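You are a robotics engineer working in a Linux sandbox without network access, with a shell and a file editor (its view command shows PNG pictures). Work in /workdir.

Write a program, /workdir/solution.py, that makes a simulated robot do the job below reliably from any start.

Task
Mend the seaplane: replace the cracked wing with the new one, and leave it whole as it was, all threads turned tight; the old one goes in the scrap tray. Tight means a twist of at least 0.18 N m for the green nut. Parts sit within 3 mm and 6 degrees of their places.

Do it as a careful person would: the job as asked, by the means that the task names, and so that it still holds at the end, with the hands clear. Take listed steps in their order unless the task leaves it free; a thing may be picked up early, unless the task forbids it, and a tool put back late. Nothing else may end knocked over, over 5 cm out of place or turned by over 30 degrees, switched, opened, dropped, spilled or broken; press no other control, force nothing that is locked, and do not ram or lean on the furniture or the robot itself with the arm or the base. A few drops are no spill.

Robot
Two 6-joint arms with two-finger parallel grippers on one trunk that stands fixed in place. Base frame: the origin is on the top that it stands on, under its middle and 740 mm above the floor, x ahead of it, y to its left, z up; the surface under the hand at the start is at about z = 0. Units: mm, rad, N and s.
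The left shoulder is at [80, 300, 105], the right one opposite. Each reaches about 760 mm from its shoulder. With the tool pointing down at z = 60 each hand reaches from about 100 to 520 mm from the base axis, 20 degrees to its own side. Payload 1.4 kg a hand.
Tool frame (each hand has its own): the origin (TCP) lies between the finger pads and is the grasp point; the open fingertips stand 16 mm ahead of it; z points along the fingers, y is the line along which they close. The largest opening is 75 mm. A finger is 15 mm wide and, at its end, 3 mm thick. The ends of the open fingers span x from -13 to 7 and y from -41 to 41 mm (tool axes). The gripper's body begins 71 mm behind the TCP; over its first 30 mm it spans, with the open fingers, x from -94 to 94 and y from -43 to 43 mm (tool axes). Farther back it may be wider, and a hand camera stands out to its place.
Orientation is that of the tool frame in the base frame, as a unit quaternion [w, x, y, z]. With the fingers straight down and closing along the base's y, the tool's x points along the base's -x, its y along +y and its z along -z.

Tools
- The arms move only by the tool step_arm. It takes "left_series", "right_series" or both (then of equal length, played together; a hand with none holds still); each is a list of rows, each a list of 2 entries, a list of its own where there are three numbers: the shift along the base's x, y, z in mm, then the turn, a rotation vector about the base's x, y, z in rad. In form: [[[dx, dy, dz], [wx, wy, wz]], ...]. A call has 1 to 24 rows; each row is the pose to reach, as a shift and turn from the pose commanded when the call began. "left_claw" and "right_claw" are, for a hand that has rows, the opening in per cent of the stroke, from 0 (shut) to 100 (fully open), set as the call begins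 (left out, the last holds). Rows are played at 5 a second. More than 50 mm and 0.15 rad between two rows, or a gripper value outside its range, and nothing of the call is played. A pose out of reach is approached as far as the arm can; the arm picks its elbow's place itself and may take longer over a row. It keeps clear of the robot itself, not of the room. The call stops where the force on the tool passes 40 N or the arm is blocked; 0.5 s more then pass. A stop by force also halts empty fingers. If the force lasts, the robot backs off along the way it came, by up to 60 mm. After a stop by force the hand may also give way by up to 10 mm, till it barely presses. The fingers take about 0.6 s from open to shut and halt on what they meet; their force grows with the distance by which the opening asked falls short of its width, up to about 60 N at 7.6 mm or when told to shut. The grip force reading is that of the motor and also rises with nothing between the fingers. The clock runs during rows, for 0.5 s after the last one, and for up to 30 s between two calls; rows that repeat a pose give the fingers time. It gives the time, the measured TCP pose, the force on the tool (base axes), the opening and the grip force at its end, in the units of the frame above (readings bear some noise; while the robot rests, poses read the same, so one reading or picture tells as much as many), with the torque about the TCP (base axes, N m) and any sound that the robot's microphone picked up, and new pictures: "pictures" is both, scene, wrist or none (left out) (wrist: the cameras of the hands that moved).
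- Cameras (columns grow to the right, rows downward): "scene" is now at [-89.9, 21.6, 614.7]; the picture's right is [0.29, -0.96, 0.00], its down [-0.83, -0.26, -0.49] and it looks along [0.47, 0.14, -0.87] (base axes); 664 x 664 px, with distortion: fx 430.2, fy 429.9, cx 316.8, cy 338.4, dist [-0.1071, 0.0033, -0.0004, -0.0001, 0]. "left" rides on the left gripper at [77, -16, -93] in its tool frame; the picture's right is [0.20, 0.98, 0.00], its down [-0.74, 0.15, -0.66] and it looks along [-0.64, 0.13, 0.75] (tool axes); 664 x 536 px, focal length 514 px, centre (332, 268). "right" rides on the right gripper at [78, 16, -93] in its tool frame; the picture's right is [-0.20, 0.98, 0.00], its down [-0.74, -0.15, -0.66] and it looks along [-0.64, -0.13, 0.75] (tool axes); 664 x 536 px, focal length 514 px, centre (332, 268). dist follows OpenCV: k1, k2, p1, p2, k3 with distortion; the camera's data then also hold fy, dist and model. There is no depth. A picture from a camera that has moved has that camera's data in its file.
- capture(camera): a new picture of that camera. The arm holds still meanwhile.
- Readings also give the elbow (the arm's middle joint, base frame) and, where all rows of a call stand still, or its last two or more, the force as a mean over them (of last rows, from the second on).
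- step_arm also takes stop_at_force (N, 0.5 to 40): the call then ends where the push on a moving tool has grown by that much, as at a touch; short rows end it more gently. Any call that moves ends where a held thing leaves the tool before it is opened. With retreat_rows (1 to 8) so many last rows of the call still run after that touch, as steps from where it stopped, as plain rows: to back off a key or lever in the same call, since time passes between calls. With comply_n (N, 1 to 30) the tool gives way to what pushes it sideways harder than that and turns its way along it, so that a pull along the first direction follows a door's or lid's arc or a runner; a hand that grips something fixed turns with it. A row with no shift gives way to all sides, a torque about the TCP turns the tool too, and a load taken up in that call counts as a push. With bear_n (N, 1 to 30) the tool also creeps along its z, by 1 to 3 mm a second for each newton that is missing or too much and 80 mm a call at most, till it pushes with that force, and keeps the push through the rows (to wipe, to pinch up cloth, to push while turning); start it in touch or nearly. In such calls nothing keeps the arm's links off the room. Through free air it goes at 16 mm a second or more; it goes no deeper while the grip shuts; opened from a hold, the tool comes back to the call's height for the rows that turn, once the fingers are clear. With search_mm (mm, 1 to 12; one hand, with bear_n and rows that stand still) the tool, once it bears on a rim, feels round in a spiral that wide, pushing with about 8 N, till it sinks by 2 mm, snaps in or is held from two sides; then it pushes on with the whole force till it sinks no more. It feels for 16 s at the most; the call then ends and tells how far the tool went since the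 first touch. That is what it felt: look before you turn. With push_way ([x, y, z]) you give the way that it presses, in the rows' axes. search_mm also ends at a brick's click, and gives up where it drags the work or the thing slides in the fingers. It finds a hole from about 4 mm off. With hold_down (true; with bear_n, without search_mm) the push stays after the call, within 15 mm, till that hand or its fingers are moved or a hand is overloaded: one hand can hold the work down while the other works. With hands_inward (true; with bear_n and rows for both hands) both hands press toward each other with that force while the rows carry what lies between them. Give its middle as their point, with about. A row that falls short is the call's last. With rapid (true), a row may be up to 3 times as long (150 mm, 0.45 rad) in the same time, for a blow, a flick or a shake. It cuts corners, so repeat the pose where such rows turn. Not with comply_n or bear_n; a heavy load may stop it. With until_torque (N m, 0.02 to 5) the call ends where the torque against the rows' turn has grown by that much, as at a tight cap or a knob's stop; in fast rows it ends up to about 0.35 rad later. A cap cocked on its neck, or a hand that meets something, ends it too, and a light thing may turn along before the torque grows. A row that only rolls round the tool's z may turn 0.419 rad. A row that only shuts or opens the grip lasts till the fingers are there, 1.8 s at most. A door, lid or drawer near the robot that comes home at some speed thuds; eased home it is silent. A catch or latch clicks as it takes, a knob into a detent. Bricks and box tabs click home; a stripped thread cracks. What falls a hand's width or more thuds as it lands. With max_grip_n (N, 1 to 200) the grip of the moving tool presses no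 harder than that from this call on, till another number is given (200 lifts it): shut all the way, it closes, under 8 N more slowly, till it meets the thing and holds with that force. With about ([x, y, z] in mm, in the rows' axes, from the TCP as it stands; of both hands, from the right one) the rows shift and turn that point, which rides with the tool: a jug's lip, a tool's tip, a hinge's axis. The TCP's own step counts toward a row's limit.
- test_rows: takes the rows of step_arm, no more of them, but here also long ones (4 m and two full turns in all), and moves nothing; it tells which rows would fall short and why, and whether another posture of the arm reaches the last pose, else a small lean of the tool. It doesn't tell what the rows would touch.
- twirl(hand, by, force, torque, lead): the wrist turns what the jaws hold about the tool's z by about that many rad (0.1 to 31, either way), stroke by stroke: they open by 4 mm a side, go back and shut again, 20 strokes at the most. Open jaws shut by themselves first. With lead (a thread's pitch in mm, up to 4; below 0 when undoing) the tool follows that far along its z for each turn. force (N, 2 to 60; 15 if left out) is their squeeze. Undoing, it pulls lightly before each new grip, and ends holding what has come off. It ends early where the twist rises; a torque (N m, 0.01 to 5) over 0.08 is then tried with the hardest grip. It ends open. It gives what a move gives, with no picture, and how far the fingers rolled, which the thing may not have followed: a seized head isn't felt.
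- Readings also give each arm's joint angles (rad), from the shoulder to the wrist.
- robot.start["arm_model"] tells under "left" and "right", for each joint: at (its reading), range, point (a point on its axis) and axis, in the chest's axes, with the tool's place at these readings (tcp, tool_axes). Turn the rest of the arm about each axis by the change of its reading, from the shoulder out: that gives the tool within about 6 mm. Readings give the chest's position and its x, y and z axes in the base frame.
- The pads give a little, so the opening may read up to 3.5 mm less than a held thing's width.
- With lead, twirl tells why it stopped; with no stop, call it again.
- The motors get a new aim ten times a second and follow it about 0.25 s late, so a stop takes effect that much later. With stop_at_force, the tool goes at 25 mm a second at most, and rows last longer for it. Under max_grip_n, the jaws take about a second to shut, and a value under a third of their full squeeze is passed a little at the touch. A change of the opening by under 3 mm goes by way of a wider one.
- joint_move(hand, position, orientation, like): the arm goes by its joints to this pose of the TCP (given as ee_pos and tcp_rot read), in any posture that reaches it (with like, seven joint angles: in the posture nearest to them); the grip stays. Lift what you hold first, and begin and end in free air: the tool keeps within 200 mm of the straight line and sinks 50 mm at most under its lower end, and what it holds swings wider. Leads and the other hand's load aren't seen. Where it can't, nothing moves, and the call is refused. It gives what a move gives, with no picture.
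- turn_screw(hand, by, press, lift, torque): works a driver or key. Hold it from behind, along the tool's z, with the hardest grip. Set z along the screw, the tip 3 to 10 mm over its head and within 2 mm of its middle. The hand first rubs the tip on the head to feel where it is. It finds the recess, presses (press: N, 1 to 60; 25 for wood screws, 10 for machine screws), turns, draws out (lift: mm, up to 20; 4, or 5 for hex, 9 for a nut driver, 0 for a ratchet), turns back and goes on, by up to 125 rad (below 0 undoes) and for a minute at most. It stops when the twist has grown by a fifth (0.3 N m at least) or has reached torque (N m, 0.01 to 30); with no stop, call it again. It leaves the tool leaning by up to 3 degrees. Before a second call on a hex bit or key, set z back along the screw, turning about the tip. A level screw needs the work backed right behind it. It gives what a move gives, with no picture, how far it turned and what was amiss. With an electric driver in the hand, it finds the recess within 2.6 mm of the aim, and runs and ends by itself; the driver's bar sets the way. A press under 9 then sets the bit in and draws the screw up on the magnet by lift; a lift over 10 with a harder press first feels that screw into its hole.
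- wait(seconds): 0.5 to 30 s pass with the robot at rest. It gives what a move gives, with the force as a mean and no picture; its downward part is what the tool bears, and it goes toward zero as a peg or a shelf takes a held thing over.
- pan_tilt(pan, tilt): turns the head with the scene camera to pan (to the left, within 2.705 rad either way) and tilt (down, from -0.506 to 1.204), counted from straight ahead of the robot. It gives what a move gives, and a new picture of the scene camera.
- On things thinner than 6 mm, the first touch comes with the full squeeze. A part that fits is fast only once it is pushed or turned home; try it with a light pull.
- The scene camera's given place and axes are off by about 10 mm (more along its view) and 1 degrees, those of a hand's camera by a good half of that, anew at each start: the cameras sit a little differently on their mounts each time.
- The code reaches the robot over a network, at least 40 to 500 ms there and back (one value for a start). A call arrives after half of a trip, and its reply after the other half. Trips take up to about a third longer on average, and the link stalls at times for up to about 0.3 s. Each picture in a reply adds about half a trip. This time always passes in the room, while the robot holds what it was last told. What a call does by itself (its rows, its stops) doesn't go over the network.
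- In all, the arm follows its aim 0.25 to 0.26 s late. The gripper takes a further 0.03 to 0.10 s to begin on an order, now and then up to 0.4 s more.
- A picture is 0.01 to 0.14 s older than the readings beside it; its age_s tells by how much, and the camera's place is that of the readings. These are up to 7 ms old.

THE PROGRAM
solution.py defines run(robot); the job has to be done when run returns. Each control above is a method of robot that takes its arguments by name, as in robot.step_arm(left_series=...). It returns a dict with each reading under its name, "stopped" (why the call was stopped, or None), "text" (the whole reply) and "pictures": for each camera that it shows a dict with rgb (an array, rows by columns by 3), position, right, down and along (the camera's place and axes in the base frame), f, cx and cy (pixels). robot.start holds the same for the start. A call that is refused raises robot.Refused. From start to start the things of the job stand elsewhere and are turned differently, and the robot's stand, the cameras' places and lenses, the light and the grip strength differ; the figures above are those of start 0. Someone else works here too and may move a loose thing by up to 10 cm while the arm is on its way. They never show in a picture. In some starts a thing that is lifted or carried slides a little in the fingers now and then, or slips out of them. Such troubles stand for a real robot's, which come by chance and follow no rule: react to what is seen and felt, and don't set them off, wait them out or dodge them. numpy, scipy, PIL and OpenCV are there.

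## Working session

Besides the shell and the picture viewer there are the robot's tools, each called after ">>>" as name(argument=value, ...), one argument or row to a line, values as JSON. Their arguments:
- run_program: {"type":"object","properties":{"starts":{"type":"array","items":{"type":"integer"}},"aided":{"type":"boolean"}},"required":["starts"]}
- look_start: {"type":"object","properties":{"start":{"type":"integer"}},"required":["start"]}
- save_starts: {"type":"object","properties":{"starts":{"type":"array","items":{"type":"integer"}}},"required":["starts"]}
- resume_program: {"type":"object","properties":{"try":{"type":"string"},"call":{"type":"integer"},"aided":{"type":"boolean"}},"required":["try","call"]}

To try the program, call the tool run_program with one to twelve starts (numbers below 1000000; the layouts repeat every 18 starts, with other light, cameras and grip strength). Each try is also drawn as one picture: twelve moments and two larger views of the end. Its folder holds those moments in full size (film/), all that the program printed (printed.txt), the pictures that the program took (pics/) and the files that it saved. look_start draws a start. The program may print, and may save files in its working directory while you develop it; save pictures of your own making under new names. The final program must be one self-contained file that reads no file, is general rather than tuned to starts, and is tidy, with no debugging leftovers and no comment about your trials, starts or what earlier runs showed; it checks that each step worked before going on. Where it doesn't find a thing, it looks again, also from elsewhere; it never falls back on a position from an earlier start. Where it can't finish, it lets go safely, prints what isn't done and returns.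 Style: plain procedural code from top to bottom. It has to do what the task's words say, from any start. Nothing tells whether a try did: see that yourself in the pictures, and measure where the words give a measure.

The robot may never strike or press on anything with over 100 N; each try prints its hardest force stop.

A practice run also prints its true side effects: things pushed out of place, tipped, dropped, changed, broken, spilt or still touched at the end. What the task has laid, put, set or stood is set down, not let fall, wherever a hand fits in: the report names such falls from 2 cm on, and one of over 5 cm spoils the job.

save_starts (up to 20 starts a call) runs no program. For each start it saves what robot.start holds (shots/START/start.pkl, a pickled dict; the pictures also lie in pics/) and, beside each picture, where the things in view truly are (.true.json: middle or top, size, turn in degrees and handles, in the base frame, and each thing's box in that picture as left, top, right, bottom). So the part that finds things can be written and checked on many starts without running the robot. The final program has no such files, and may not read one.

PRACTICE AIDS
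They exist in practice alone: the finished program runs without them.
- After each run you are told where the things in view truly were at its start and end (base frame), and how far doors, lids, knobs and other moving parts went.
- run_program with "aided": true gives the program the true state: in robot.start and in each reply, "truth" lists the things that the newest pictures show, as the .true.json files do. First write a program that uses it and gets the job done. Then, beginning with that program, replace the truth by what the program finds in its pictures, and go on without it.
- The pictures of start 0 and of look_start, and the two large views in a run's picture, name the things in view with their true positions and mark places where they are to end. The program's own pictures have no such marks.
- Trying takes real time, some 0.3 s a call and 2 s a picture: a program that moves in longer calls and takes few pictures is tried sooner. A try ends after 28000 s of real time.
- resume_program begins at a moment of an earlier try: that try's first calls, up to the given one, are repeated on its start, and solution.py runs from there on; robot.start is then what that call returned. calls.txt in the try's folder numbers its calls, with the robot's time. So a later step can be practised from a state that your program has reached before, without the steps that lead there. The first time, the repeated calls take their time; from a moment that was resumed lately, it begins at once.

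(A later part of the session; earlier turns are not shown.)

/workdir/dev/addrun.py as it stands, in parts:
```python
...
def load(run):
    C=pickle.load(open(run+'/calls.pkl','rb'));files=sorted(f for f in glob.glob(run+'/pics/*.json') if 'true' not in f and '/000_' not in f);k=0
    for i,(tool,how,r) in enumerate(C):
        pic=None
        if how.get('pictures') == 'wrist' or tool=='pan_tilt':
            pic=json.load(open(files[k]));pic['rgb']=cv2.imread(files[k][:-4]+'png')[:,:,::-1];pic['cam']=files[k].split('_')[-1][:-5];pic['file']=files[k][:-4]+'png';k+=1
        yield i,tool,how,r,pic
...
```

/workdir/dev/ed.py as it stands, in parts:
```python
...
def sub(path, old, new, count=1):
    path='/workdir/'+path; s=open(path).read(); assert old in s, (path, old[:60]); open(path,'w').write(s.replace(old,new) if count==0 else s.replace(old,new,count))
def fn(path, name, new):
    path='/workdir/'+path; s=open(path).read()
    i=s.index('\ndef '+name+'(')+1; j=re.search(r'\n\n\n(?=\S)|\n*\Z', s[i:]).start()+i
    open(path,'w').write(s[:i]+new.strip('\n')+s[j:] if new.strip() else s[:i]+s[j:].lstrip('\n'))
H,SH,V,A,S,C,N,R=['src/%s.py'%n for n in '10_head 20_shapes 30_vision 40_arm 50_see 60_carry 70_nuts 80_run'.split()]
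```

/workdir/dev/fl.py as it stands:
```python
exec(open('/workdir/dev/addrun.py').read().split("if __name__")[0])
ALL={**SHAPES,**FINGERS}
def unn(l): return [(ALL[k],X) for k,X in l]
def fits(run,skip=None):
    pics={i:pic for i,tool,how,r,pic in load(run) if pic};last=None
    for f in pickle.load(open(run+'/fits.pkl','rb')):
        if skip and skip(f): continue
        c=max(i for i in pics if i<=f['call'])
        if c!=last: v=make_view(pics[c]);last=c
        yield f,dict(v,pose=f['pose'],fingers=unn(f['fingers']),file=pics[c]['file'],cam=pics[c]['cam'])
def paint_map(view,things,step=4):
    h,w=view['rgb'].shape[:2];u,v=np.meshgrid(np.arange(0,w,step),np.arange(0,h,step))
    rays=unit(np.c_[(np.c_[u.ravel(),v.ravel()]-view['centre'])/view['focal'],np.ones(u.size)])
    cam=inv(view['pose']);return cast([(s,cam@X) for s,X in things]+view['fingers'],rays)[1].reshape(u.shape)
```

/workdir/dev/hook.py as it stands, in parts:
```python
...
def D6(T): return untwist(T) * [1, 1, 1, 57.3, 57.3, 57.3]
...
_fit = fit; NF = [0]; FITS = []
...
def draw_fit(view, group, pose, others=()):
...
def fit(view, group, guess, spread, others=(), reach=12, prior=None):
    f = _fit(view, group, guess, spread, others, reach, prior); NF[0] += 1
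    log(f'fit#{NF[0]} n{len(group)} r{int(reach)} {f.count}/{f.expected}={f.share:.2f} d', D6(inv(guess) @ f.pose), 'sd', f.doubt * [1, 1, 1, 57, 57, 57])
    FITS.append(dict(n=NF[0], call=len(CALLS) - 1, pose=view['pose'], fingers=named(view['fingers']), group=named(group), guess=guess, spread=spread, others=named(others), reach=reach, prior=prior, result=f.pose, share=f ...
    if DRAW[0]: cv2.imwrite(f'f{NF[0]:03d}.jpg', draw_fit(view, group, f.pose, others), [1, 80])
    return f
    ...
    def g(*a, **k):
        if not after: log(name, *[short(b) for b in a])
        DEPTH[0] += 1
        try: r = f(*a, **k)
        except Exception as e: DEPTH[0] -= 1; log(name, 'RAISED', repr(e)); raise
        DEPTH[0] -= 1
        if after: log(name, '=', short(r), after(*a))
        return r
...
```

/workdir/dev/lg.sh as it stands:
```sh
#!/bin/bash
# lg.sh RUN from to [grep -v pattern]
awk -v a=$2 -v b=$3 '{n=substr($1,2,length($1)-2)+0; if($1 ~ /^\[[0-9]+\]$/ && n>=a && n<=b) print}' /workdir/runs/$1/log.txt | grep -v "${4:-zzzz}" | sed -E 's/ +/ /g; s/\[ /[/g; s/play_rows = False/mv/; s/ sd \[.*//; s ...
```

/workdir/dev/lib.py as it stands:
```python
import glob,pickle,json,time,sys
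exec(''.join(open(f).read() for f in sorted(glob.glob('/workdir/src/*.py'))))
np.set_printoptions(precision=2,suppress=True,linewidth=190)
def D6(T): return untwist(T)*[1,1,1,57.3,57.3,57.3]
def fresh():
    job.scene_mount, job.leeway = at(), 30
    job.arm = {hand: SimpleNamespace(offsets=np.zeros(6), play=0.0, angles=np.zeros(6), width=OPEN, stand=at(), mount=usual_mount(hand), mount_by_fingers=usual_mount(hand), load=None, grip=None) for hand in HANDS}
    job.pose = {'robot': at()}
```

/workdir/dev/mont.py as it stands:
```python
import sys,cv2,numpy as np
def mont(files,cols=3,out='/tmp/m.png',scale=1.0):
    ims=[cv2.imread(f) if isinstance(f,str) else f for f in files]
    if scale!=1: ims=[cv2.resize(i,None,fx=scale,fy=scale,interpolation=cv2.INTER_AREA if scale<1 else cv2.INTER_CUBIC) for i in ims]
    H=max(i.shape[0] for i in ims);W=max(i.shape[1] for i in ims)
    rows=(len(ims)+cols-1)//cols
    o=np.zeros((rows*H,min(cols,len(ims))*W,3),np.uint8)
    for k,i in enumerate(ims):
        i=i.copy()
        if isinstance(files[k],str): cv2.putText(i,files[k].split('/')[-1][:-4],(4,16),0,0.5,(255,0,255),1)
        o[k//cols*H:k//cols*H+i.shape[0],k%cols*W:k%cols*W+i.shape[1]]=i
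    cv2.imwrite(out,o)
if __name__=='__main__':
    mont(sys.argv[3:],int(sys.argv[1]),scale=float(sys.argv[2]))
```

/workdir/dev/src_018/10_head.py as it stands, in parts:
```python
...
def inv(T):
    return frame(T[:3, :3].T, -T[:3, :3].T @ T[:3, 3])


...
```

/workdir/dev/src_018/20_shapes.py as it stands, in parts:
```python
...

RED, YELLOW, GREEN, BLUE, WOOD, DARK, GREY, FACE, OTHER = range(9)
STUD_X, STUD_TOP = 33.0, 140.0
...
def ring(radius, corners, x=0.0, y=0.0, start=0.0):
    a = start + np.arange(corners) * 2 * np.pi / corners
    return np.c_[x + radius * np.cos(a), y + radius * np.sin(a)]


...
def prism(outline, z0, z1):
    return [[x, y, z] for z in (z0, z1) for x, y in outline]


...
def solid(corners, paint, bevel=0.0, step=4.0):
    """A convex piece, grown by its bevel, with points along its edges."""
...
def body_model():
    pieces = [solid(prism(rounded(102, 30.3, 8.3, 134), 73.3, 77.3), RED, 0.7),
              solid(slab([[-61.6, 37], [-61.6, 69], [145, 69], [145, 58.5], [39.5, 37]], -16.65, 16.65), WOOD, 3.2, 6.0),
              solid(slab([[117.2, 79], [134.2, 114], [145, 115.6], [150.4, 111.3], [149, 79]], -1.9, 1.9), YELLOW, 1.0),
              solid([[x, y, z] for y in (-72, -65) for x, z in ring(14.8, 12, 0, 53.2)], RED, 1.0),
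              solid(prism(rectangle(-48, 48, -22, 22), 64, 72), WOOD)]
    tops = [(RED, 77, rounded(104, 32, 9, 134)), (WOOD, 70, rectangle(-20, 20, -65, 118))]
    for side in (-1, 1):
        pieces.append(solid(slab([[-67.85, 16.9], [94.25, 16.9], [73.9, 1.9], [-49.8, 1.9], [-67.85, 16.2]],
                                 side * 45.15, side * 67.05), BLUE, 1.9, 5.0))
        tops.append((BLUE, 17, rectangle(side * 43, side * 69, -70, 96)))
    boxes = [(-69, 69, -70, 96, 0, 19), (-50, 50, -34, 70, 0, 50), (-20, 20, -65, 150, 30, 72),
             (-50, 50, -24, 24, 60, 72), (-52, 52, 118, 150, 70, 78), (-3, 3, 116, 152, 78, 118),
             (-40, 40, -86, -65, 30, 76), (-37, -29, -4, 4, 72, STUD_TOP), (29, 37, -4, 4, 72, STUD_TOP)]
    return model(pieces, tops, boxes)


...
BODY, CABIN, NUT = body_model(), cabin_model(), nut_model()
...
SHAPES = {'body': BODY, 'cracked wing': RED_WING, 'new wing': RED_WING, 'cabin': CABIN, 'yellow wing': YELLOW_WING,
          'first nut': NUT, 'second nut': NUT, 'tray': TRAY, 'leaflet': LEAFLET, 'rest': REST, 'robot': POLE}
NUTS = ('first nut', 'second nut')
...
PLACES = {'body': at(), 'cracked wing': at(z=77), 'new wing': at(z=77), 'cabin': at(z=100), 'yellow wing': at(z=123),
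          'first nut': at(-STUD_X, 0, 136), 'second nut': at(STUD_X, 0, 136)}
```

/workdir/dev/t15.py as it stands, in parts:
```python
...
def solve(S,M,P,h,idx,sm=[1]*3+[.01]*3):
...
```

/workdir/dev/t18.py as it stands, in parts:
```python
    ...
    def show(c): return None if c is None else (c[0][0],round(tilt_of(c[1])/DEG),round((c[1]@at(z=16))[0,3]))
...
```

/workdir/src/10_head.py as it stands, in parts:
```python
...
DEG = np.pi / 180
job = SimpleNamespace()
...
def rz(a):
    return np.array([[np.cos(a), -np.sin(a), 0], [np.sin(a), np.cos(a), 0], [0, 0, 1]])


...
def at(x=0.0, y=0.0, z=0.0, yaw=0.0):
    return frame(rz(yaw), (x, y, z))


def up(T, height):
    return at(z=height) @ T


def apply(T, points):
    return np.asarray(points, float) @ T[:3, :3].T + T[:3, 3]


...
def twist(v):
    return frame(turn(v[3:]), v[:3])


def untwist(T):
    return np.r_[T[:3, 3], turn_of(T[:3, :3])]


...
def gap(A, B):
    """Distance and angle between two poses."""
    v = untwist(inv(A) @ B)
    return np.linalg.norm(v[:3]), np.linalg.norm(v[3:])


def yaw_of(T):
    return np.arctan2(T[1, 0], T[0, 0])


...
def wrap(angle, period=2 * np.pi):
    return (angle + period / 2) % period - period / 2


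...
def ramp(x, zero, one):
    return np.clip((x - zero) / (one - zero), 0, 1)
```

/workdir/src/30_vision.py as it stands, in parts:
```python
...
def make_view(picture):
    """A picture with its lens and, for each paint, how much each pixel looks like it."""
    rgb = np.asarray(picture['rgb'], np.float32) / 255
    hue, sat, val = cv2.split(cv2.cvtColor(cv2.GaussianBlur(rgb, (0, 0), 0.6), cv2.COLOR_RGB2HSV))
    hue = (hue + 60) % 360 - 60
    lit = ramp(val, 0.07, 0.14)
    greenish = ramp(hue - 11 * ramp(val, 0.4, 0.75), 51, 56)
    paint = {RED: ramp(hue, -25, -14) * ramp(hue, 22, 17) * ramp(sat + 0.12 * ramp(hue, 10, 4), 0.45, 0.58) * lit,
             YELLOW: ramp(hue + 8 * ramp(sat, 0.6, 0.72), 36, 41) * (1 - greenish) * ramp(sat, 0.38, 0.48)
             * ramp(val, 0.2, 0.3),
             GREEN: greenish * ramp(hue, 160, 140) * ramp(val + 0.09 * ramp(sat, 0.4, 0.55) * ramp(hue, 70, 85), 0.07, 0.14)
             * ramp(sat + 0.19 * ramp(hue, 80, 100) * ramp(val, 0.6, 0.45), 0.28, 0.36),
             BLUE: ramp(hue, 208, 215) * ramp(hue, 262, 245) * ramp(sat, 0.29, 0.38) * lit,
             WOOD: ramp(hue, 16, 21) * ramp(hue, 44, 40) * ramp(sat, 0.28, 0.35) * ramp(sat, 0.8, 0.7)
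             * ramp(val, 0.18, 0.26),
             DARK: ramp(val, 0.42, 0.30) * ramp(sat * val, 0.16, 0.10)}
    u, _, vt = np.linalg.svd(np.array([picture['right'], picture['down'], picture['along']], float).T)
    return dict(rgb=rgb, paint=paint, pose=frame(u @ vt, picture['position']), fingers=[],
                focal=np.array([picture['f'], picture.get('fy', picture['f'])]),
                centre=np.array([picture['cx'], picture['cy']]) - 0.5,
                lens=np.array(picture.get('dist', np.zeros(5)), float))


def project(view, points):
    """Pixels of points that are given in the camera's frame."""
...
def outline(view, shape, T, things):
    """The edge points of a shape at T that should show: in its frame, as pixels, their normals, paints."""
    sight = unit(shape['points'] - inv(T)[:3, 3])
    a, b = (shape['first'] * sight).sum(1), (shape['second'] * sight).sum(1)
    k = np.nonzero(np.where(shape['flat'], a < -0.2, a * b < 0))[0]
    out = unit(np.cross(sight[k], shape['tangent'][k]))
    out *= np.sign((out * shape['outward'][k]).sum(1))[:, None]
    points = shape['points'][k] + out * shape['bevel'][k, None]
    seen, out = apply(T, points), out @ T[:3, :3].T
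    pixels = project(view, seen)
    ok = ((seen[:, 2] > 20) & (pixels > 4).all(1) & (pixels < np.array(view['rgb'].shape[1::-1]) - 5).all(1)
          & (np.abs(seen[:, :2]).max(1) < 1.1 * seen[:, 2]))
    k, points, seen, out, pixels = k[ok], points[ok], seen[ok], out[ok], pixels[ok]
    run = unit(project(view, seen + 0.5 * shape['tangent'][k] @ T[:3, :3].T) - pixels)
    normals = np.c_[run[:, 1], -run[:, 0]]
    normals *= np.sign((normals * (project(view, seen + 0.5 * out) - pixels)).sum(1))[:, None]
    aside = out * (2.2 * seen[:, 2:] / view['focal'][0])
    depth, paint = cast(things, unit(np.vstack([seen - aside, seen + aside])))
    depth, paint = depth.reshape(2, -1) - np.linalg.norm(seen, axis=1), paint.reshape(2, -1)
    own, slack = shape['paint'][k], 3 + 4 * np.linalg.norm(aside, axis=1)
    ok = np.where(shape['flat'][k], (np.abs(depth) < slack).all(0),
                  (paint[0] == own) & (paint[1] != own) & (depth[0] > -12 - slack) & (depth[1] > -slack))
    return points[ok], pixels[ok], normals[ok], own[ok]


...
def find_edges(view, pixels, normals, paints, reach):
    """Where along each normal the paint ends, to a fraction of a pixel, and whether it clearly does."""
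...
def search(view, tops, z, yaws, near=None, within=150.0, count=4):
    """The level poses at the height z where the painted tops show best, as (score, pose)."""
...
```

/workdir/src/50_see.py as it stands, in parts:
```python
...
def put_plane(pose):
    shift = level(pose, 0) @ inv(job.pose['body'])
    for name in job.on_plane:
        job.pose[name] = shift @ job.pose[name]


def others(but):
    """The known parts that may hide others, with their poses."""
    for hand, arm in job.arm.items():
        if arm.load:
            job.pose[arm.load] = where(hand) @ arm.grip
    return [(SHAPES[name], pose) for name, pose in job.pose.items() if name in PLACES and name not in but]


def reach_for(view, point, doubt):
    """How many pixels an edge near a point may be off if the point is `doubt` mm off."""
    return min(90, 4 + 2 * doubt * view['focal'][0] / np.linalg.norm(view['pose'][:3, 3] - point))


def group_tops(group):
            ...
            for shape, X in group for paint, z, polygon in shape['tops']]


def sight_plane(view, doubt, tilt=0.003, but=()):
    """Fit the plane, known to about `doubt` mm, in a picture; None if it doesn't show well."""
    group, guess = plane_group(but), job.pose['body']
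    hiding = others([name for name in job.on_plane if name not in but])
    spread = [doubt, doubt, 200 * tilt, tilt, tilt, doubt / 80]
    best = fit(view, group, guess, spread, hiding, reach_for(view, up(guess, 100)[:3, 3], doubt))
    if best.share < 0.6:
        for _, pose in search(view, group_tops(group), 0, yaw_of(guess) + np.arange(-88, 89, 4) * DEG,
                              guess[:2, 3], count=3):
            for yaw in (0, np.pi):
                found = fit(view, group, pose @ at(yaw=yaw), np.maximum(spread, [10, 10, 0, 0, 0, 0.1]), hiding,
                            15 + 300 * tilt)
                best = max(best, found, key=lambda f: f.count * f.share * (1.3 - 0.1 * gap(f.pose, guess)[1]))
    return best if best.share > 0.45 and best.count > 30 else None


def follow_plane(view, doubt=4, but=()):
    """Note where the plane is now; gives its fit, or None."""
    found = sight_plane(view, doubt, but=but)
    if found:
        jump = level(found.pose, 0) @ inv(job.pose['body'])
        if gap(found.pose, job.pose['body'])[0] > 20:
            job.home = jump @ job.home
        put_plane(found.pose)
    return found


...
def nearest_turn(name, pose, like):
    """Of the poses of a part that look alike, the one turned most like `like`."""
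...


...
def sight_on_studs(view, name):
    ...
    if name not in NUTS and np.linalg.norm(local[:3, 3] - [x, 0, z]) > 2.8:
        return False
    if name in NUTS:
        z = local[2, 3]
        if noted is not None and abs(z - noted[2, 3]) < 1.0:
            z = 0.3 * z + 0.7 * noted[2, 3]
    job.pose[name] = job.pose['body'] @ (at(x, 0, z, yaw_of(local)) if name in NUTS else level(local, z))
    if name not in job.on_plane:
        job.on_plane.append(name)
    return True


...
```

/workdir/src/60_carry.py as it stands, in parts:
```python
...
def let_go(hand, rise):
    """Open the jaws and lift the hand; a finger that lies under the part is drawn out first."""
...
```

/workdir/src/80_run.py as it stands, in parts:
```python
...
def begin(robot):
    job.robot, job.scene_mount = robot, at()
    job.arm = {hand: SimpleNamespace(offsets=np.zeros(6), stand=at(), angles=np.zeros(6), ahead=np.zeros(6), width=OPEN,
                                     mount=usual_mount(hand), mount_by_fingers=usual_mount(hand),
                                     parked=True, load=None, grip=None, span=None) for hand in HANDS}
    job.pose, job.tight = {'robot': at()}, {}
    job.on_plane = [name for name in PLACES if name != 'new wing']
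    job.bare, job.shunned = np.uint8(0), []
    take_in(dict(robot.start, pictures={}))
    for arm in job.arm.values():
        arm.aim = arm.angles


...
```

```bash
cd /workdir && python3 dev/mont.py 3 1 runs/020_start3/f200.jpg runs/020_start3/f297.jpg runs/020_start12/f202.jpg runs/020_start12/f222.jpg runs/020_start15/f284.jpg runs/020_start17/f208.jpg; cat dev/addrun.py
```

```text
exec(open('/workdir/dev/lib.py').read())
import os
def load(run):
    C=pickle.load(open(run+'/calls.pkl','rb'));files=sorted(f for f in glob.glob(run+'/pics/*.json') if 'true' not in f and '/000_' not in f);k=0
    for i,(tool,how,r) in enumerate(C):
        pic=None
        if how.get('pictures') == 'wrist' or tool=='pan_tilt':
            pic=json.load(open(files[k]));pic['rgb']=cv2.imread(files[k][:-4]+'png')[:,:,::-1];pic['cam']=files[k].split('_')[-1][:-5];pic['file']=files[k][:-4]+'png';k+=1
        yield i,tool,how,r,pic
if __name__=='__main__':
  out=pickle.load(open('/workdir/dev/sight.pkl','rb'))
  for run in sys.argv[1:]:
    fresh();S=[];M={h:[] for h in HANDS};s=int(run.split('start')[-1])%18
    tr=json.load(open(f'/workdir/shots/{s}/pics/000_scene.true.json'))['things'];w=[t for t in tr if t['name']=='yellow wing'][0];n=[t['centre'][:2] for t in tr if t['name']=='green nut']
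    P=at(*((np.sum(n,0)+w['centre'][:2])/3),0,w['yaw']*DEG);job.on_plane=[n for n in PLACES if n!='new wing']
    for n in job.on_plane: job.pose[n]=P@PLACES[n]
    for i,tool,how,r,pic in load(run):
        take_in(r)
        if pic and pic['cam']!='scene':
            h=pic['cam'];arm=job.arm[h];v=make_view(pic)
            f=fit(dict(v,pose=usual_mount(h),fingers=[]),jaws(h),at(),[4,4,4,.004,.004,.004],reach=30)
            M[h].append((arm.width,f.share,untwist(f.pose)));mount=inv(f.pose)@usual_mount(h)
            v['pose']=where(h)@mount;v['fingers']=[(sh,inv(mount)@X) for sh,X in jaws(h)]
            f=sight_plane(v,25);f=fit(v,plane_group(),f.pose,[50]*3+[.2]*3,reach=4)
            S.append((h,arm.angles,arm.play,inv(v['pose'])@f.pose))
    out[run]=(S,M,P)
  pickle.dump(out,open('/workdir/dev/sight.pkl','wb'))
```

View /tmp/m.png

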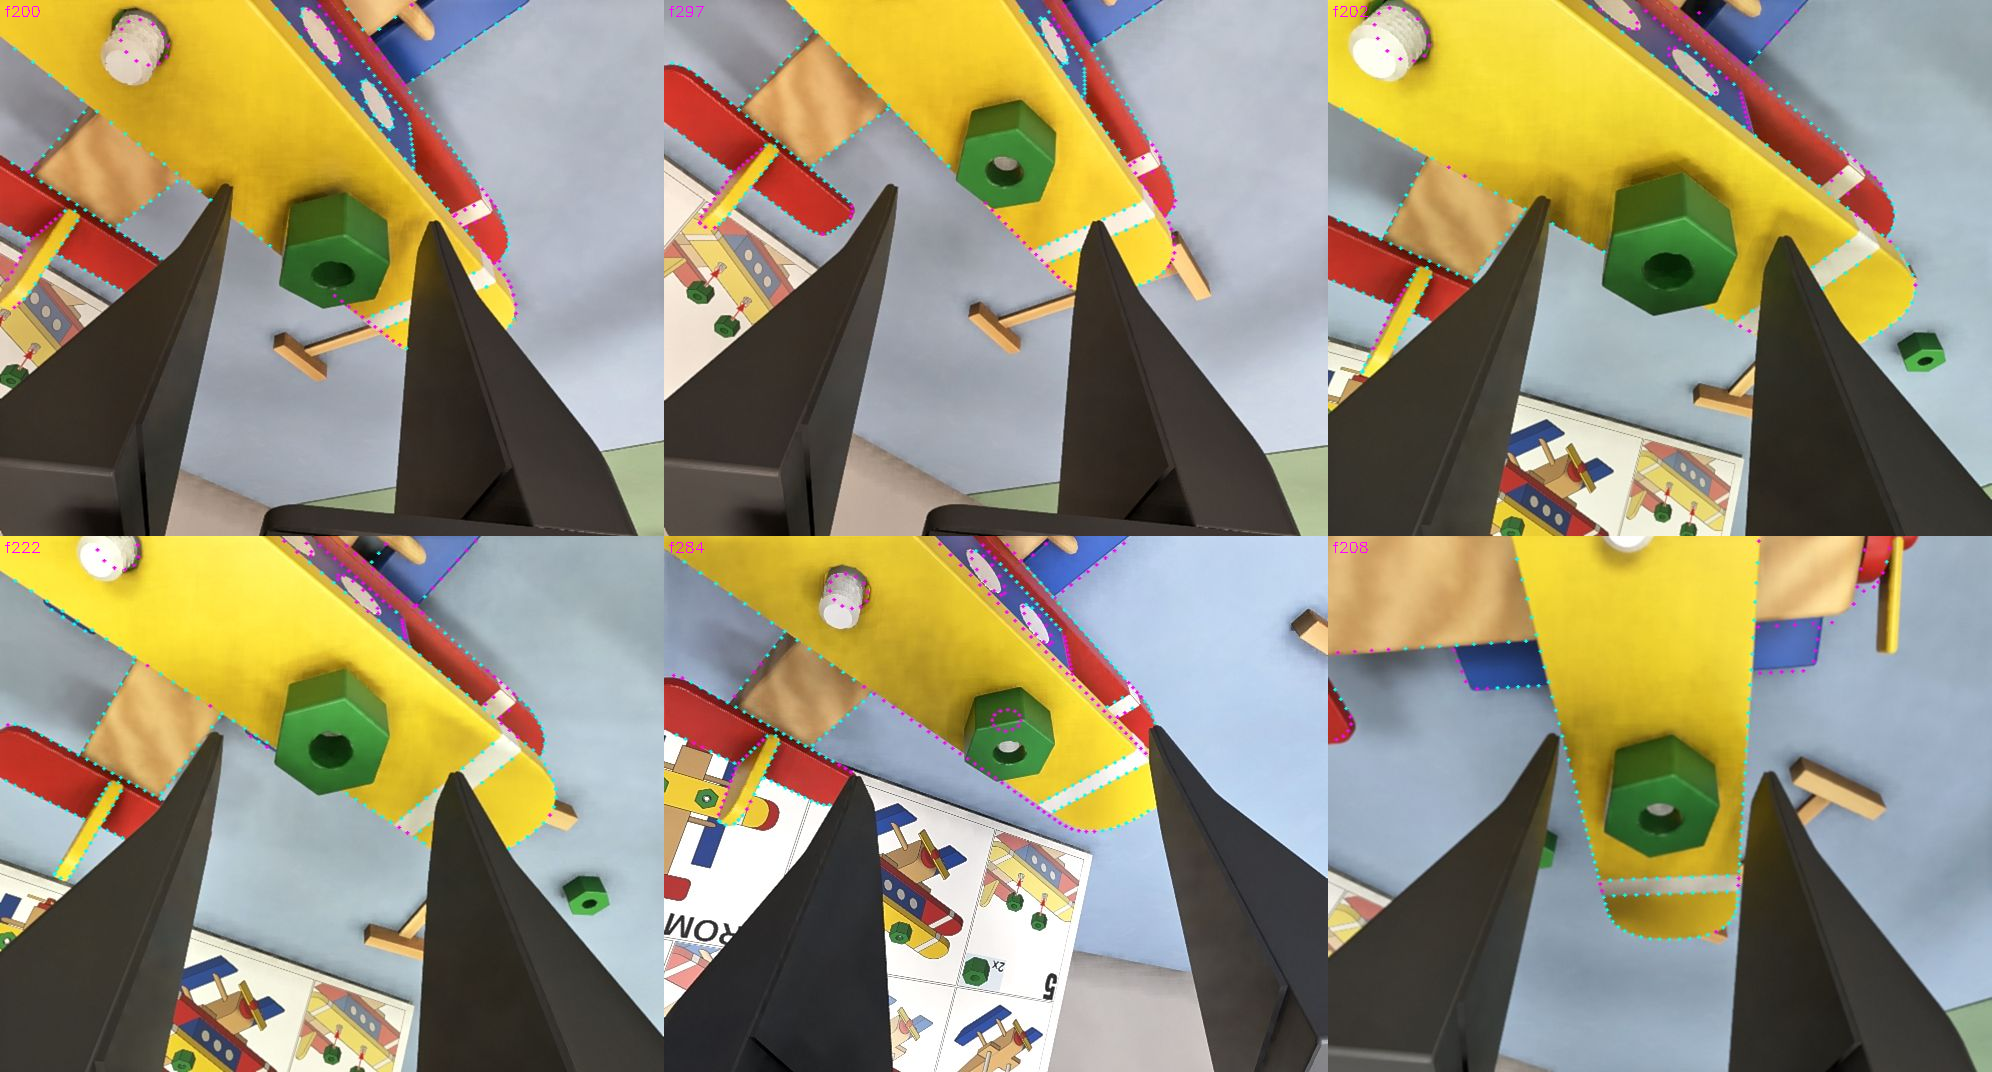

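```bash
cd /workdir && cp -r src dev/src_020 && cat dev/ed.py dev/lib.py && grep -n "prior" src/*.py | head; grep -n "\.doubt\|\.expected" src/*.py
```

```text
import re
def sub(path, old, new, count=1):
    path='/workdir/'+path; s=open(path).read(); assert old in s, (path, old[:60]); open(path,'w').write(s.replace(old,new) if count==0 else s.replace(old,new,count))
def fn(path, name, new):
    path='/workdir/'+path; s=open(path).read()
    i=s.index('\ndef '+name+'(')+1; j=re.search(r'\n\n\n(?=\S)|\n*\Z', s[i:]).start()+i
    open(path,'w').write(s[:i]+new.strip('\n')+s[j:] if new.strip() else s[:i]+s[j:].lstrip('\n'))
H,SH,V,A,S,C,N,R=['src/%s.py'%n for n in '10_head 20_shapes 30_vision 40_arm 50_see 60_carry 70_nuts 80_run'.split()]
import glob,pickle,json,time,sys
exec(''.join(open(f).read() for f in sorted(glob.glob('/workdir/src/*.py'))))
np.set_printoptions(precision=2,suppress=True,linewidth=190)
def D6(T): return untwist(T)*[1,1,1,57.3,57.3,57.3]
def fresh():
    job.scene_mount, job.leeway = at(), 30
    job.arm = {hand: SimpleNamespace(offsets=np.zeros(6), play=0.0, angles=np.zeros(6), width=OPEN, stand=at(), mount=usual_mount(hand), mount_by_fingers=usual_mount(hand), load=None, grip=None) for hand in HANDS}
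    job.pose = {'robot': at()}
src/30_vision.py:127:def fit(view, group, guess, spread, others=(), reach=12, prior=None):
src/30_vision.py:130:    `spread` is how far (mm and rad, in the group's axes) it may lie from `prior`, by default the guess.
src/30_vision.py:135:    T, T0 = camera @ guess, camera @ (guess if prior is None else prior)
```

```bash
cd /workdir && cat > /tmp/e1.py <<'E'
exec(open('/workdir/dev/ed.py').read())
fn(V,'fit','''
def fit(view, group, guess, spread, others=(), reach=12, play=None):
    """Fit a group of (model, place in the group) to the picture's edges.

    `spread` is how far (mm and rad, in the group's axes) it may lie from the guess, `play` the same
    for each member about its place. `others` are (model, pose) that may hide it. Gives the pose, the
    members' places, the number of edge points that agree, and their share of those that should show.
    """
    camera = inv(view['pose'])
    poses = priors = np.array([camera @ guess] + [X for _, X in group])
    fixed = [(shape, camera @ X) for shape, X in others] + view['fingers']
    stiff = np.diag(np.maximum(np.vstack([spread, play or np.zeros((len(group), 6))]).ravel(), 1e-5) ** -2)
    reaches = [int(reach)]
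    while reaches[-1] > 3:
        reaches.append(max(3, int(reaches[-1] * 0.65)))
    for width in [reaches[0]] + reaches + [3]:
        members = [(shape, poses[0] @ X) for (shape, _), X in zip(group, poses[1:])]
        found = [outline(view, shape, T, members + fixed) for shape, T in members]
        own, pixels, normals, paints = (np.concatenate(column) for column in zip(*found))
        member, expected = np.repeat(np.arange(1, len(poses)), [len(f[0]) for f in found]), len(own)
        if expected < 8:
            return SimpleNamespace(pose=guess, places=priors[1:], count=0, share=0.0)
        pixels, ok = find_edges(view, pixels, normals, paints, width)
        own, member, pixels, normals = own[ok], member[ok], pixels[ok], normals[ok]
        scale = max(0.7, width / 4)
        for _ in range(4):
            points = np.einsum('nij,nj->ni', poses[member, :3, :3], own) + poses[member, :3, 3]
            seen = apply(poses[0], points)
            here = project(view, seen)
            miss = ((here - pixels) * normals).sum(1)
            slope = np.stack([((project(view, seen + 0.01 * axis) - here) * normals).sum(1) * 100
                              for axis in poses[0, :3, :3].T], 1)
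            own_slope = np.einsum('nij,ni->nj', poses[member, :3, :3], slope)
            J = np.zeros((len(own), len(poses), 6))
            J[:, 0] = np.c_[slope, np.cross(points, slope)]
            J[np.arange(len(own)), member] = np.c_[own_slope, np.cross(own, own_slope)]
            J = J.reshape(len(own), len(stiff))
            weight = 1 / (1 + (miss / scale) ** 2) / (2.2 * scale) ** 2
            strayed = np.ravel([untwist(X) for X in inv(priors) @ poses])
            steps = -np.linalg.solve(J.T @ (J * weight[:, None]) + stiff, J.T @ (weight * miss) + stiff @ strayed)
            poses = poses @ np.array([twist(step) for step in steps.reshape(-1, 6)])
    count = int((np.abs(miss) < 1.3).sum())
    return SimpleNamespace(pose=view['pose'] @ poses[0], places=poses[1:], count=count, share=count / expected)
''')
sub(SH,"RED, YELLOW, GREEN, BLUE, WOOD, DARK, GREY, FACE, OTHER = range(9)","RED, YELLOW, GREEN, BLUE, WOOD, WHITE, DARK, GREY, FACE, OTHER = range(10)")
sub(SH,"""        tops.append((BLUE, 17,""","""        pieces.append(solid(prism(ring(3.0, 12, side * STUD_X), 70, STUD_TOP - 1.2), WHITE, 1.0, 3.0))
        tops.append((BLUE, 17,""")
sub(V,"""             DARK: ramp""","""             WHITE: ramp(sat, 0.45, 0.3) * ramp(val, 0.2, 0.35),
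             DARK: ramp""")
sub(V,"""(depth[0] > -12 - slack) & (depth[1] > -slack))
""","""(depth[0] > -12 - slack) & (depth[1] > -slack))
    ok &= (own != WHITE) | np.isin(paint[1], (RED, YELLOW, BLUE))
""")
fn(S,'plane_group','''
def seat(name):
    """A part's proper place in the plane's frame, turned as it is noted; a nut also at its noted height."""
    noted = inv(job.pose['body']) @ job.pose[name]
    if name in NUTS:
        return at(*PLACES[name][:2, 3], noted[2, 3], yaw_of(noted))
    return nearest_turn(name, PLACES[name], noted)


def play_of(name):
    """How far a part may be off its seat (mm and rad)."""
    if name in NUTS:
        return [0, 0, 0.3, 0, 0, 0.05]
    return [0.7, 0.6, 0, 0, 0, 0.018] if name in job.refitted else [0] * 6
''')
fn(S,'sight_plane','''
def sight_plane(view, doubt, tilt=0.003, but=()):
    """Fit the plane, known to about `doubt` mm, in a picture; None if it doesn't show well."""
    names, guess = [name for name in job.on_plane if name not in but], job.pose['body']
    group, play = [(SHAPES[name], seat(name)) for name in names], [play_of(name) for name in names]
    spread, hiding = [doubt, doubt, 200 * tilt, tilt, tilt, doubt / 80], others(names)
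    best = fit(view, group, guess, spread, hiding, reach_for(view, up(guess, 100)[:3, 3], doubt), play)
    if best.share < 0.6:
        for _, pose in search(view, group_tops(group), 0, yaw_of(guess) + np.arange(-88, 89, 4) * DEG,
                              guess[:2, 3], count=3):
            for yaw in (0, np.pi):
                found = fit(view, group, pose @ at(yaw=yaw), np.maximum(spread, [10, 10, 0, 0, 0, 0.1]), hiding,
                            15 + 300 * tilt, play)
                best = max(best, found, key=lambda f: f.count * f.share * (1.3 - 0.1 * gap(f.pose, guess)[1]))
    best.places = dict(zip(names, best.places))
    return best if best.share > 0.45 and best.count > 30 else None
''')
sub(S,"""        put_plane(found.pose)
    return found""","""        put_plane(found.pose)
        job.pose.update({name: job.pose['body'] @ X for name, X in found.places.items() if name not in NUTS})
    return found""")
sub(R,"job.bare, job.shunned = np.uint8(0), []","job.bare, job.shunned, job.refitted = np.uint8(0), [], set()")
sub(C,"""            job.on_plane.append(name)
            let_go(hand, 30)""","""            job.on_plane.append(name)
            job.refitted.add(name)
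            let_go(hand, 30)""")
sub('dev/hook.py',"reach=12, prior=None):\n    f = _fit(view, group, guess, spread, others, reach, prior)","reach=12, play=None):\n    f = _fit(view, group, guess, spread, others, reach, play)")
sub('dev/hook.py',"{f.count}/{f.expected}={f.share:.2f} d', D6(inv(guess) @ f.pose), 'sd', f.doubt * [1, 1, 1, 57, 57, 57])","{f.count}={f.share:.2f} d', D6(inv(guess) @ f.pose))")
sub('dev/hook.py',"prior=prior","play=play")
sub('dev/hook.py',"draw_fit(view, group, f.pose, others), [1","draw_fit(view, [(s, X) for (s, _), X in zip(group, f.places)], f.pose, others), [1")
E
python3 /tmp/e1.py; grep -n plane_group src/*.py
cat > dev/t_nut.py <<'E'
exec(open('/workdir/dev/bench.py').read().split("if __name__")[0])
import re
from multiprocessing import Pool
def one(run):
    C=pickle.load(open(run+'/calls.pkl','rb'));c10=pickle.load(open(run+'/job10.pkl','rb'))[1];out=[];prev=None
    for f,v in fits(run,lambda f:f['call']<c10):
        if v['cam']=='scene': continue
        if len(f['group'])>=4: 
            if prev is None or prev['call']!=f['call']: prev=f;used=False
            continue
        if prev is None or prev['call']!=f['call'] or used or f['group'][0][0]!='first nut' or f['spread'][0]!=0.15: continue
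        used=True;fresh();job.refitted={'new wing','cabin','yellow wing'};job.pose['body']=job.home=prev['guess']
        x=(inv(prev['result'])@f['guess'])[0,3];name=NUTS[int(x>0)]
        job.on_plane=['body','new wing','cabin','yellow wing']+([NUTS[0]] if len(prev['group'])==5 else [])
        for n,(_,X) in zip(job.on_plane,prev['group']): job.pose[n]=prev['guess']@X
        job.pose[name]=prev['guess']@inv(prev['result'])@f['guess'];job.on_plane.append(name)
        tr=C[f['call']][2].get('truth',[]);b=[t for t in tr if t['name']=='seaplane body'];ns=[t for t in tr if t['name']=='green nut' and t['centre'][2]>130]
        p=follow_plane(v,5,but=[name])
        if not p: out.append((f['call'],name,None));continue
        best=max((fit(v,[(NUT,at())],p.pose@inv(job.pose['body'])@job.pose[name]@at(yaw=y*DEG),[XY,XY,1.5,.003,.003,.3],others([name]),10) for y in (0,20,-20)),key=lambda g:g.share)
        L=inv(p.pose)@best.pose
        t=min(ns,key=lambda t:np.linalg.norm((np.array(t['centre'][:2])-b[0]['centre'][:2])@rz(b[0]['yaw']*DEG)[:2,0]-x)) if ns and b else None
        out.append((f['call'],name,(p.share,prev['share'],best.share,L[0,3]-PLACES[name][0,3],L[1,3],L[2,3],t and t['centre'][2],t and (t['yaw']-b[0]['yaw'])%360)))
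        if p.share<0.7 or best.share<0.7 or f['call']%7==0: cv2.imwrite(f"/tmp/b/{run[9:]}_{f['call']}.jpg",draw_fit(v,[(SHAPES[n],X) for n,X in p.places.items()]+[(NUT,L)],p.pose))
    return out
XY=float(os.environ.get('XY',0.4));os.makedirs('/tmp/b',exist_ok=True);os.system('rm -f /tmp/b/*')
with Pool(6) as P: res=P.map(one,sys.argv[1:])
pickle.dump(dict(zip(sys.argv[1:],res)),open('/tmp/nut.pkl','wb'))
for run,out in zip(sys.argv[1:],res):
    for name in NUTS:
        o=[(c,r) for c,n,r in out if n==name];a=np.array([r for c,r in o if r and r[6]])
        if not len(a): continue
        base=a[:,5]-a[:,7]/180;ph=np.angle(np.exp(1j*np.pi*base).mean())/np.pi;res_=wrap(base-ph,2);zt=a[:,5]-res_
        print(run[9:],name,len(o),'none',sum(r is None for c,r in o),'plane',np.percentile(a[:,0],[0,50]),'old',np.percentile(a[:,1],[0,50]),'nut',np.percentile(a[:,2],[0,10,50]),'xy',a[:,3:5].std(0),'z res sd %.2f max %.2f'%(res_.std(),abs(res_).max()),'bias vs int %.2f'%(a[:,5]-a[:,6]).mean(),'last %.2f'%zt[-1])
E
nproc; time OMP_NUM_THREADS=1 python3 dev/t_nut.py runs/020_start{0,2,3,12,15,16,17}
```

```text
2
start0 first nut 21 none 0 plane [0.66 0.72] old [0.66 0.71] nut [0.83 0.83 0.93] xy [0.22 0.14] z res sd 0.27 max 0.76 bias vs int -0.14 last 135.83
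start0 second nut 18 none 0 plane [0.64 0.7 ] old [0.54 0.62] nut [0.9  0.93 0.96] xy [0.05 0.07] z res sd 0.07 max 0.12 bias vs int 0.08 last 136.04
start2 first nut 42 none 0 plane [0.55 0.81] old [0.48 0.61] nut [0.58 0.65 0.85] xy [0.2  0.18] z res sd 0.14 max 0.28 bias vs int -0.08 last 135.86
start3 first nut 27 none 0 plane [0.72 0.85] old [0.63 0.72] nut [0.93 0.97 1.  ] xy [0.14 0.11] z res sd 0.12 max 0.30 bias vs int 0.06 last 138.07
start12 first nut 21 none 0 plane [0.66 0.78] old [0.55 0.69] nut [0.12 0.15 0.88] xy [0.25 0.15] z res sd 0.36 max 0.89 bias vs int -2.97 last 143.74
start15 first nut 19 none 0 plane [0.56 0.93] old [0.53 0.92] nut [0.   0.64 0.84] xy [0.09 0.17] z res sd 0.18 max 0.50 bias vs int 0.24 last 136.50
start15 second nut 1 none 0 plane [0.8 0.8] old [0.49 0.49] nut [0. 0. 0.] xy [0. 0.] z res sd 0.00 max 0.00 bias vs int 1.33 last 137.33
start16 first nut 31 none 0 plane [0.54 0.87] old [0.45 0.75] nut [0.9  0.96 1.  ] xy [0.22 0.18] z res sd 0.15 max 0.37 bias vs int 0.04 last 135.99
start17 first nut 18 none 0 plane [0.84 0.93] old [0.57 0.73] nut [0.79 0.83 0.94] xy [0.11 0.1 ] z res sd 0.12 max 0.35 bias vs int -0.28 last 135.81
start17 second nut 15 none 0 plane [0.67 0.75] old [0.48 0.53] nut [0.77 0.78 0.83] xy [0.03 0.06] z res sd 0.15 max 0.48 bias vs int -0.35 last 135.70
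real	0m42.584s
user	1m11.614s
sys	0m2.314s
```

```bash
cd /workdir && ls /tmp/b | tr '\n' ' '; python3 - <<'E'
import pickle,numpy as np
np.set_printoptions(precision=2,suppress=True,linewidth=190)
R=pickle.load(open('/tmp/nut.pkl','rb'))
for r in ('runs/020_start12','runs/020_start15','runs/020_start0'):
    for c,n,o in R[r][:24]:
        if o[2]<0.85 or o[0]<0.68: print(r[9:],c,n,np.array(o,float))
E
```

```text
start0_446.jpg start0_453.jpg start0_462.jpg start0_470.jpg start0_478.jpg start0_486.jpg start0_495.jpg start0_504.jpg start0_574.jpg start0_577.jpg start0_644.jpg start0_649.jpg start0_659.jpg start0_670.jpg start0_675.jpg start0_681.jpg start0_686.jpg start0_691.jpg start0_703.jpg start12_437.jpg start12_443.jpg start12_449.jpg start12_455.jpg start12_461.jpg start12_462.jpg start12_467.jpg start12_476.jpg start12_481.jpg start12_487.jpg start15_434.jpg start15_547.jpg start15_548.jpg start15_550.jpg start16_490.jpg start16_546.jpg start16_618.jpg start16_626.jpg start16_634.jpg start16_636.jpg start16_664.jpg start16_722.jpg start16_723.jpg start16_731.jpg start16_738.jpg start16_739.jpg start17_420.jpg start17_476.jpg start17_575.jpg start17_582.jpg start17_599.jpg start17_642.jpg start2_472.jpg start2_479.jpg start2_486.jpg start2_493.jpg start2_500.jpg start2_506.jpg start2_512.jpg start2_518.jpg start2_525.jpg start2_531.jpg start2_537.jpg start2_544.jpg start2_550.jpg start2_557.jpg start2_563.jpg start2_568.jpg start2_587.jpg start2_616.jpg start2_627.jpg start2_638.jpg start2_644.jpg start2_649.jpg start2_658.jpg start2_660.jpg start2_671.jpg start2_682.jpg start2_693.jpg start3_434.jpg start3_518.jpg start3_525.jpg start12 424 first nut [  0.78   0.66   0.83  -0.61   0.29 145.77 146.    83.  ]
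start12 437 first nut [  0.73   0.67   0.15  -0.04   0.13 137.22 145.   266.  ]
start12 443 first nut [  0.73   0.68   0.17   0.04   0.04 137.23 145.   266.  ]
start12 449 first nut [  0.74   0.66   0.12  -0.     0.06 137.31 145.   266.  ]
start12 455 first nut [  0.74   0.68   0.17   0.11  -0.05 136.75 145.   266.  ]
start12 461 first nut [  0.76   0.69   0.15   0.25  -0.17 137.   145.   266.  ]
start12 467 first nut [  0.75   0.68   0.19   0.02   0.07 138.   145.   266.  ]
start12 476 first nut [  0.66   0.56   0.83  -0.41  -0.07 143.8  144.    91.  ]
start12 481 first nut [  0.83   0.74   0.23   0.4   -0.11 138.84 144.    91.  ]
start12 487 first nut [  0.82   0.72   0.19   0.34  -0.1  138.25 144.    91.  ]
start15 423 first nut [  0.88   0.9    0.8   -0.01  -0.29 147.07 147.   273.  ]
start15 429 first nut [  0.93   0.91   0.83   0.08  -0.35 146.57 146.   157.  ]
start15 434 first nut [  0.93   0.9    0.82   0.05  -0.22 145.82 146.    38.  ]
start15 439 first nut [  0.89   0.82   0.82   0.13  -0.25 145.   145.   278.  ]
start15 445 first nut [  0.94   0.91   0.84   0.08  -0.04 144.45 144.   158.  ]
start15 452 first nut [  0.93   0.92   0.84   0.08  -0.14 143.93 144.    36.  ]
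start15 459 first nut [  0.9    0.92   0.82   0.16  -0.43 143.07 143.   276.  ]
start15 466 first nut [  0.92   0.93   0.84   0.09  -0.26 142.49 142.   156.  ]
start15 547 second nut [  0.8    0.49   0.     0.44   0.34 137.33 136.   152.  ]
start15 548 first nut [  0.56   0.53   0.    -0.     0.   137.   136.   152.  ]
start15 550 first nut [  0.85   0.76   0.     0.     0.   137.   136.   152.  ]
start0 462 first nut [  0.68   0.69   0.9    0.29   0.32 141.66 142.    33.  ]
start0 470 first nut [  0.67   0.68   0.83   0.14   0.27 140.94 141.   215.  ]
start0 478 first nut [  0.69   0.69   0.83  -0.04   0.14 139.92 140.    36.  ]
start0 486 first nut [  0.67   0.68   0.88   0.25   0.17 138.95 139.   217.  ]
start0 495 first nut [  0.66   0.68   0.83   0.15   0.19 137.85 138.    38.  ]
start0 610 first nut [  0.81   0.71   0.83  -0.03   0.32 135.45 136.    42.  ]
```

```bash
cd /workdir && python3 dev/mont.py 3 1 /tmp/b/start15_547.jpg /tmp/b/start15_548.jpg /tmp/b/start15_550.jpg /tmp/b/start2_616.jpg /tmp/b/start16_626.jpg /tmp/b/start0_462.jpg;  W=200 dev/lg.sh 020_start15 543 552 "play_rows" | head -70
```

```text
[543] TRUTH {'seaplane b': [(375, -95, 70, -108, 0)], 'new wing': [(344, -84, 77, 72, 0)], 'cabin bloc': [(344, -84, 100, -108, 0)], 'yellow win': [(343, -84, 123, -108, 0)], 'green nut': [(354, -53, 
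[543] fit#270 n4 r39 129/150=0.86 d [0.9 -0.6 0.9 0.1 0.1 -1.3]
[543] fit#271 n1 r10 12/46=0.26 d [0.1 -0.1 0.3 -0. 0. 1.4]
[543] fit#272 n1 r10 10/46=0.22 d [-0. 0. -0.1 -0. -0. 2.1]
[543] fit#273 n1 r10 11/48=0.23 d [0. -0.1 0. -0. 0. -9.1]
[543] fit#274 n1 r10 11/48=0.23 d [0. 0.1 -0.6 -0. -0. -15.2]
[543] fit#275 n1 r10 12/46=0.26 d [-0. 0.1 -0.4 0. -0. -8.8]
[543] fit#276 n1 r10 12/48=0.25 d [0.1 0.1 -0.4 0. -0. 11.3]
[543] fit#277 n1 r10 1/48=0.02 d [0. 0. -0.4 0. 0. -13.9]
[543] fit#278 n1 r10 0/48=0.00 d [0. 0. -0.8 0. 0. -0.1]
[543] fit#279 n1 r10 2/48=0.04 d [-0. -0. -0.2 0. 0. 3.8]
[543] fit#280 n1 r10 2/48=0.04 d [0. -0. -0.2 -0. -0. 1. ]
[543] fit#281 n1 r10 3/48=0.06 d [-0. 0. 0.3 0. 0. -1.2]
[543] fit#282 n1 r10 1/48=0.02 d [0. 0. 0.4 -0. 0. 0.6]
[543] sight_on_studs = False AT [-33. -0. 136.3 149.2 0. ] z 136.25 drift [-13.7 -12. 0. -7.2 0. ]
[543] tighten RAISED Lost('first nut')
[543] recover first nut
[545] refind_plane first nut
[547] fit#283 n5 r15 563/689=0.82 d [0.1 1.2 -0.1 0.1 0. 0.1]
[547] find_furniture = True 
[548] fit#284 n4 r31 156/320=0.49 d [-1.5 0.4 -0.6 0.2 -0. -0.7]
[548] fit#285 n4 r15 157/321=0.49 d [-1.7 2.7 -0.6 0.2 -0. -0.7]
[548] fit#286 n4 r15 165/226=0.73 d [1. -2.6 -0.4 -0.1 0.2 -0.1]
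[548] fit#287 n1 r10 0/48=0.00 d [-0. -0. 0. -0. 0. -0.]
[548] fit#288 n1 r10 0/47=0.00 d [0. -0. 0. -0. -0. 0.]
[548] fit#289 n1 r10 0/48=0.00 d [-0. 0. 0. 0. -0. -0.]
[548] fit#290 n1 r10 0/48=0.00 d [0. -0. 0. -0. 0. -0.]
[548] fit#291 n1 r10 0/48=0.00 d [0. 0. 0. -0. -0. 0.]
[548] fit#292 n1 r10 0/48=0.00 d [-0. 0. 0. 0. -0. -0.]
[548] fit#293 n1 r10 0/48=0.00 d [-0. 0. 0. -0. 0. -0.]
[548] fit#294 n1 r10 0/48=0.00 d [0. -0. 0. -0. -0. 0.]
[548] fit#295 n1 r10 0/48=0.00 d [-0. 0. -0. 0. -0. -0.]
[548] sight_on_studs = False False
[549] fit#296 n4 r30 126/240=0.53 d [-1.6 -0.2 0.5 -0.1 0. 0.1]
[549] fit#297 n1 r10 0/24=0.00 d [-0. -0. -0. 0. -0. -0.]
[549] fit#298 n1 r10 0/31=0.00 d [-0. 0. 0. -0. 0. -0.]
[549] fit#299 n1 r10 0/27=0.00 d [-0. 0. 0. 0. 0. 0.]
[549] fit#300 n1 r10 0/28=0.00 d [-0. -0. 0. 0. -0. -0.]
[549] fit#301 n1 r10 0/34=0.00 d [-0. 0. 0. -0. 0. -0.]
[549] fit#302 n1 r10 0/29=0.00 d [-0. 0. 0. 0. 0. 0.]
[549] fit#303 n1 r10 0/32=0.00 d [-0. 0. 0. 0. -0. -0.]
[549] fit#304 n1 r10 0/35=0.00 d [-0. -0. 0. -0. 0. -0.]
[549] fit#305 n1 r10 0/31=0.00 d [-0. 0. 0. 0. 0. 0.]
[549] sight_on_studs = False False
[551] fit#306 n4 r28 290/384=0.76 d [1.2 0.8 0.6 -0.2 0.1 -0. ]
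[551] fit#307 n1 r10 0/32=0.00 d [0. -0. 0. -0. -0. -0.]
[551] fit#308 n1 r10 0/32=0.00 d [0. -0. -0. -0. -0. 0.]
[551] fit#309 n1 r10 0/32=0.00 d [0. -0. 0. -0. -0. -0.]
[551] fit#310 n1 r10 0/28=0.00 d [0. -0. 0. -0. -0. -0.]
[551] fit#311 n1 r10 0/31=0.00 d [-0. 0. 0. -0. -0. 0.]
[551] fit#312 n1 r10 0/29=0.00 d [0. 0. 0. -0. -0. -0.]
[551] fit#313 n1 r10 0/27=0.00 d [-0. 0. 0. -0. -0. -0.]
[551] fit#314 n1 r10 0/28=0.00 d [0. 0. 0. -0. -0. 0.]
[551] fit#315 n1 r10 0/25=0.00 d [0. 0. 0. -0. -0. -0.]
[551] sight_on_studs = False False
[551] find_on_studs = False 
[551] locate first nut
```

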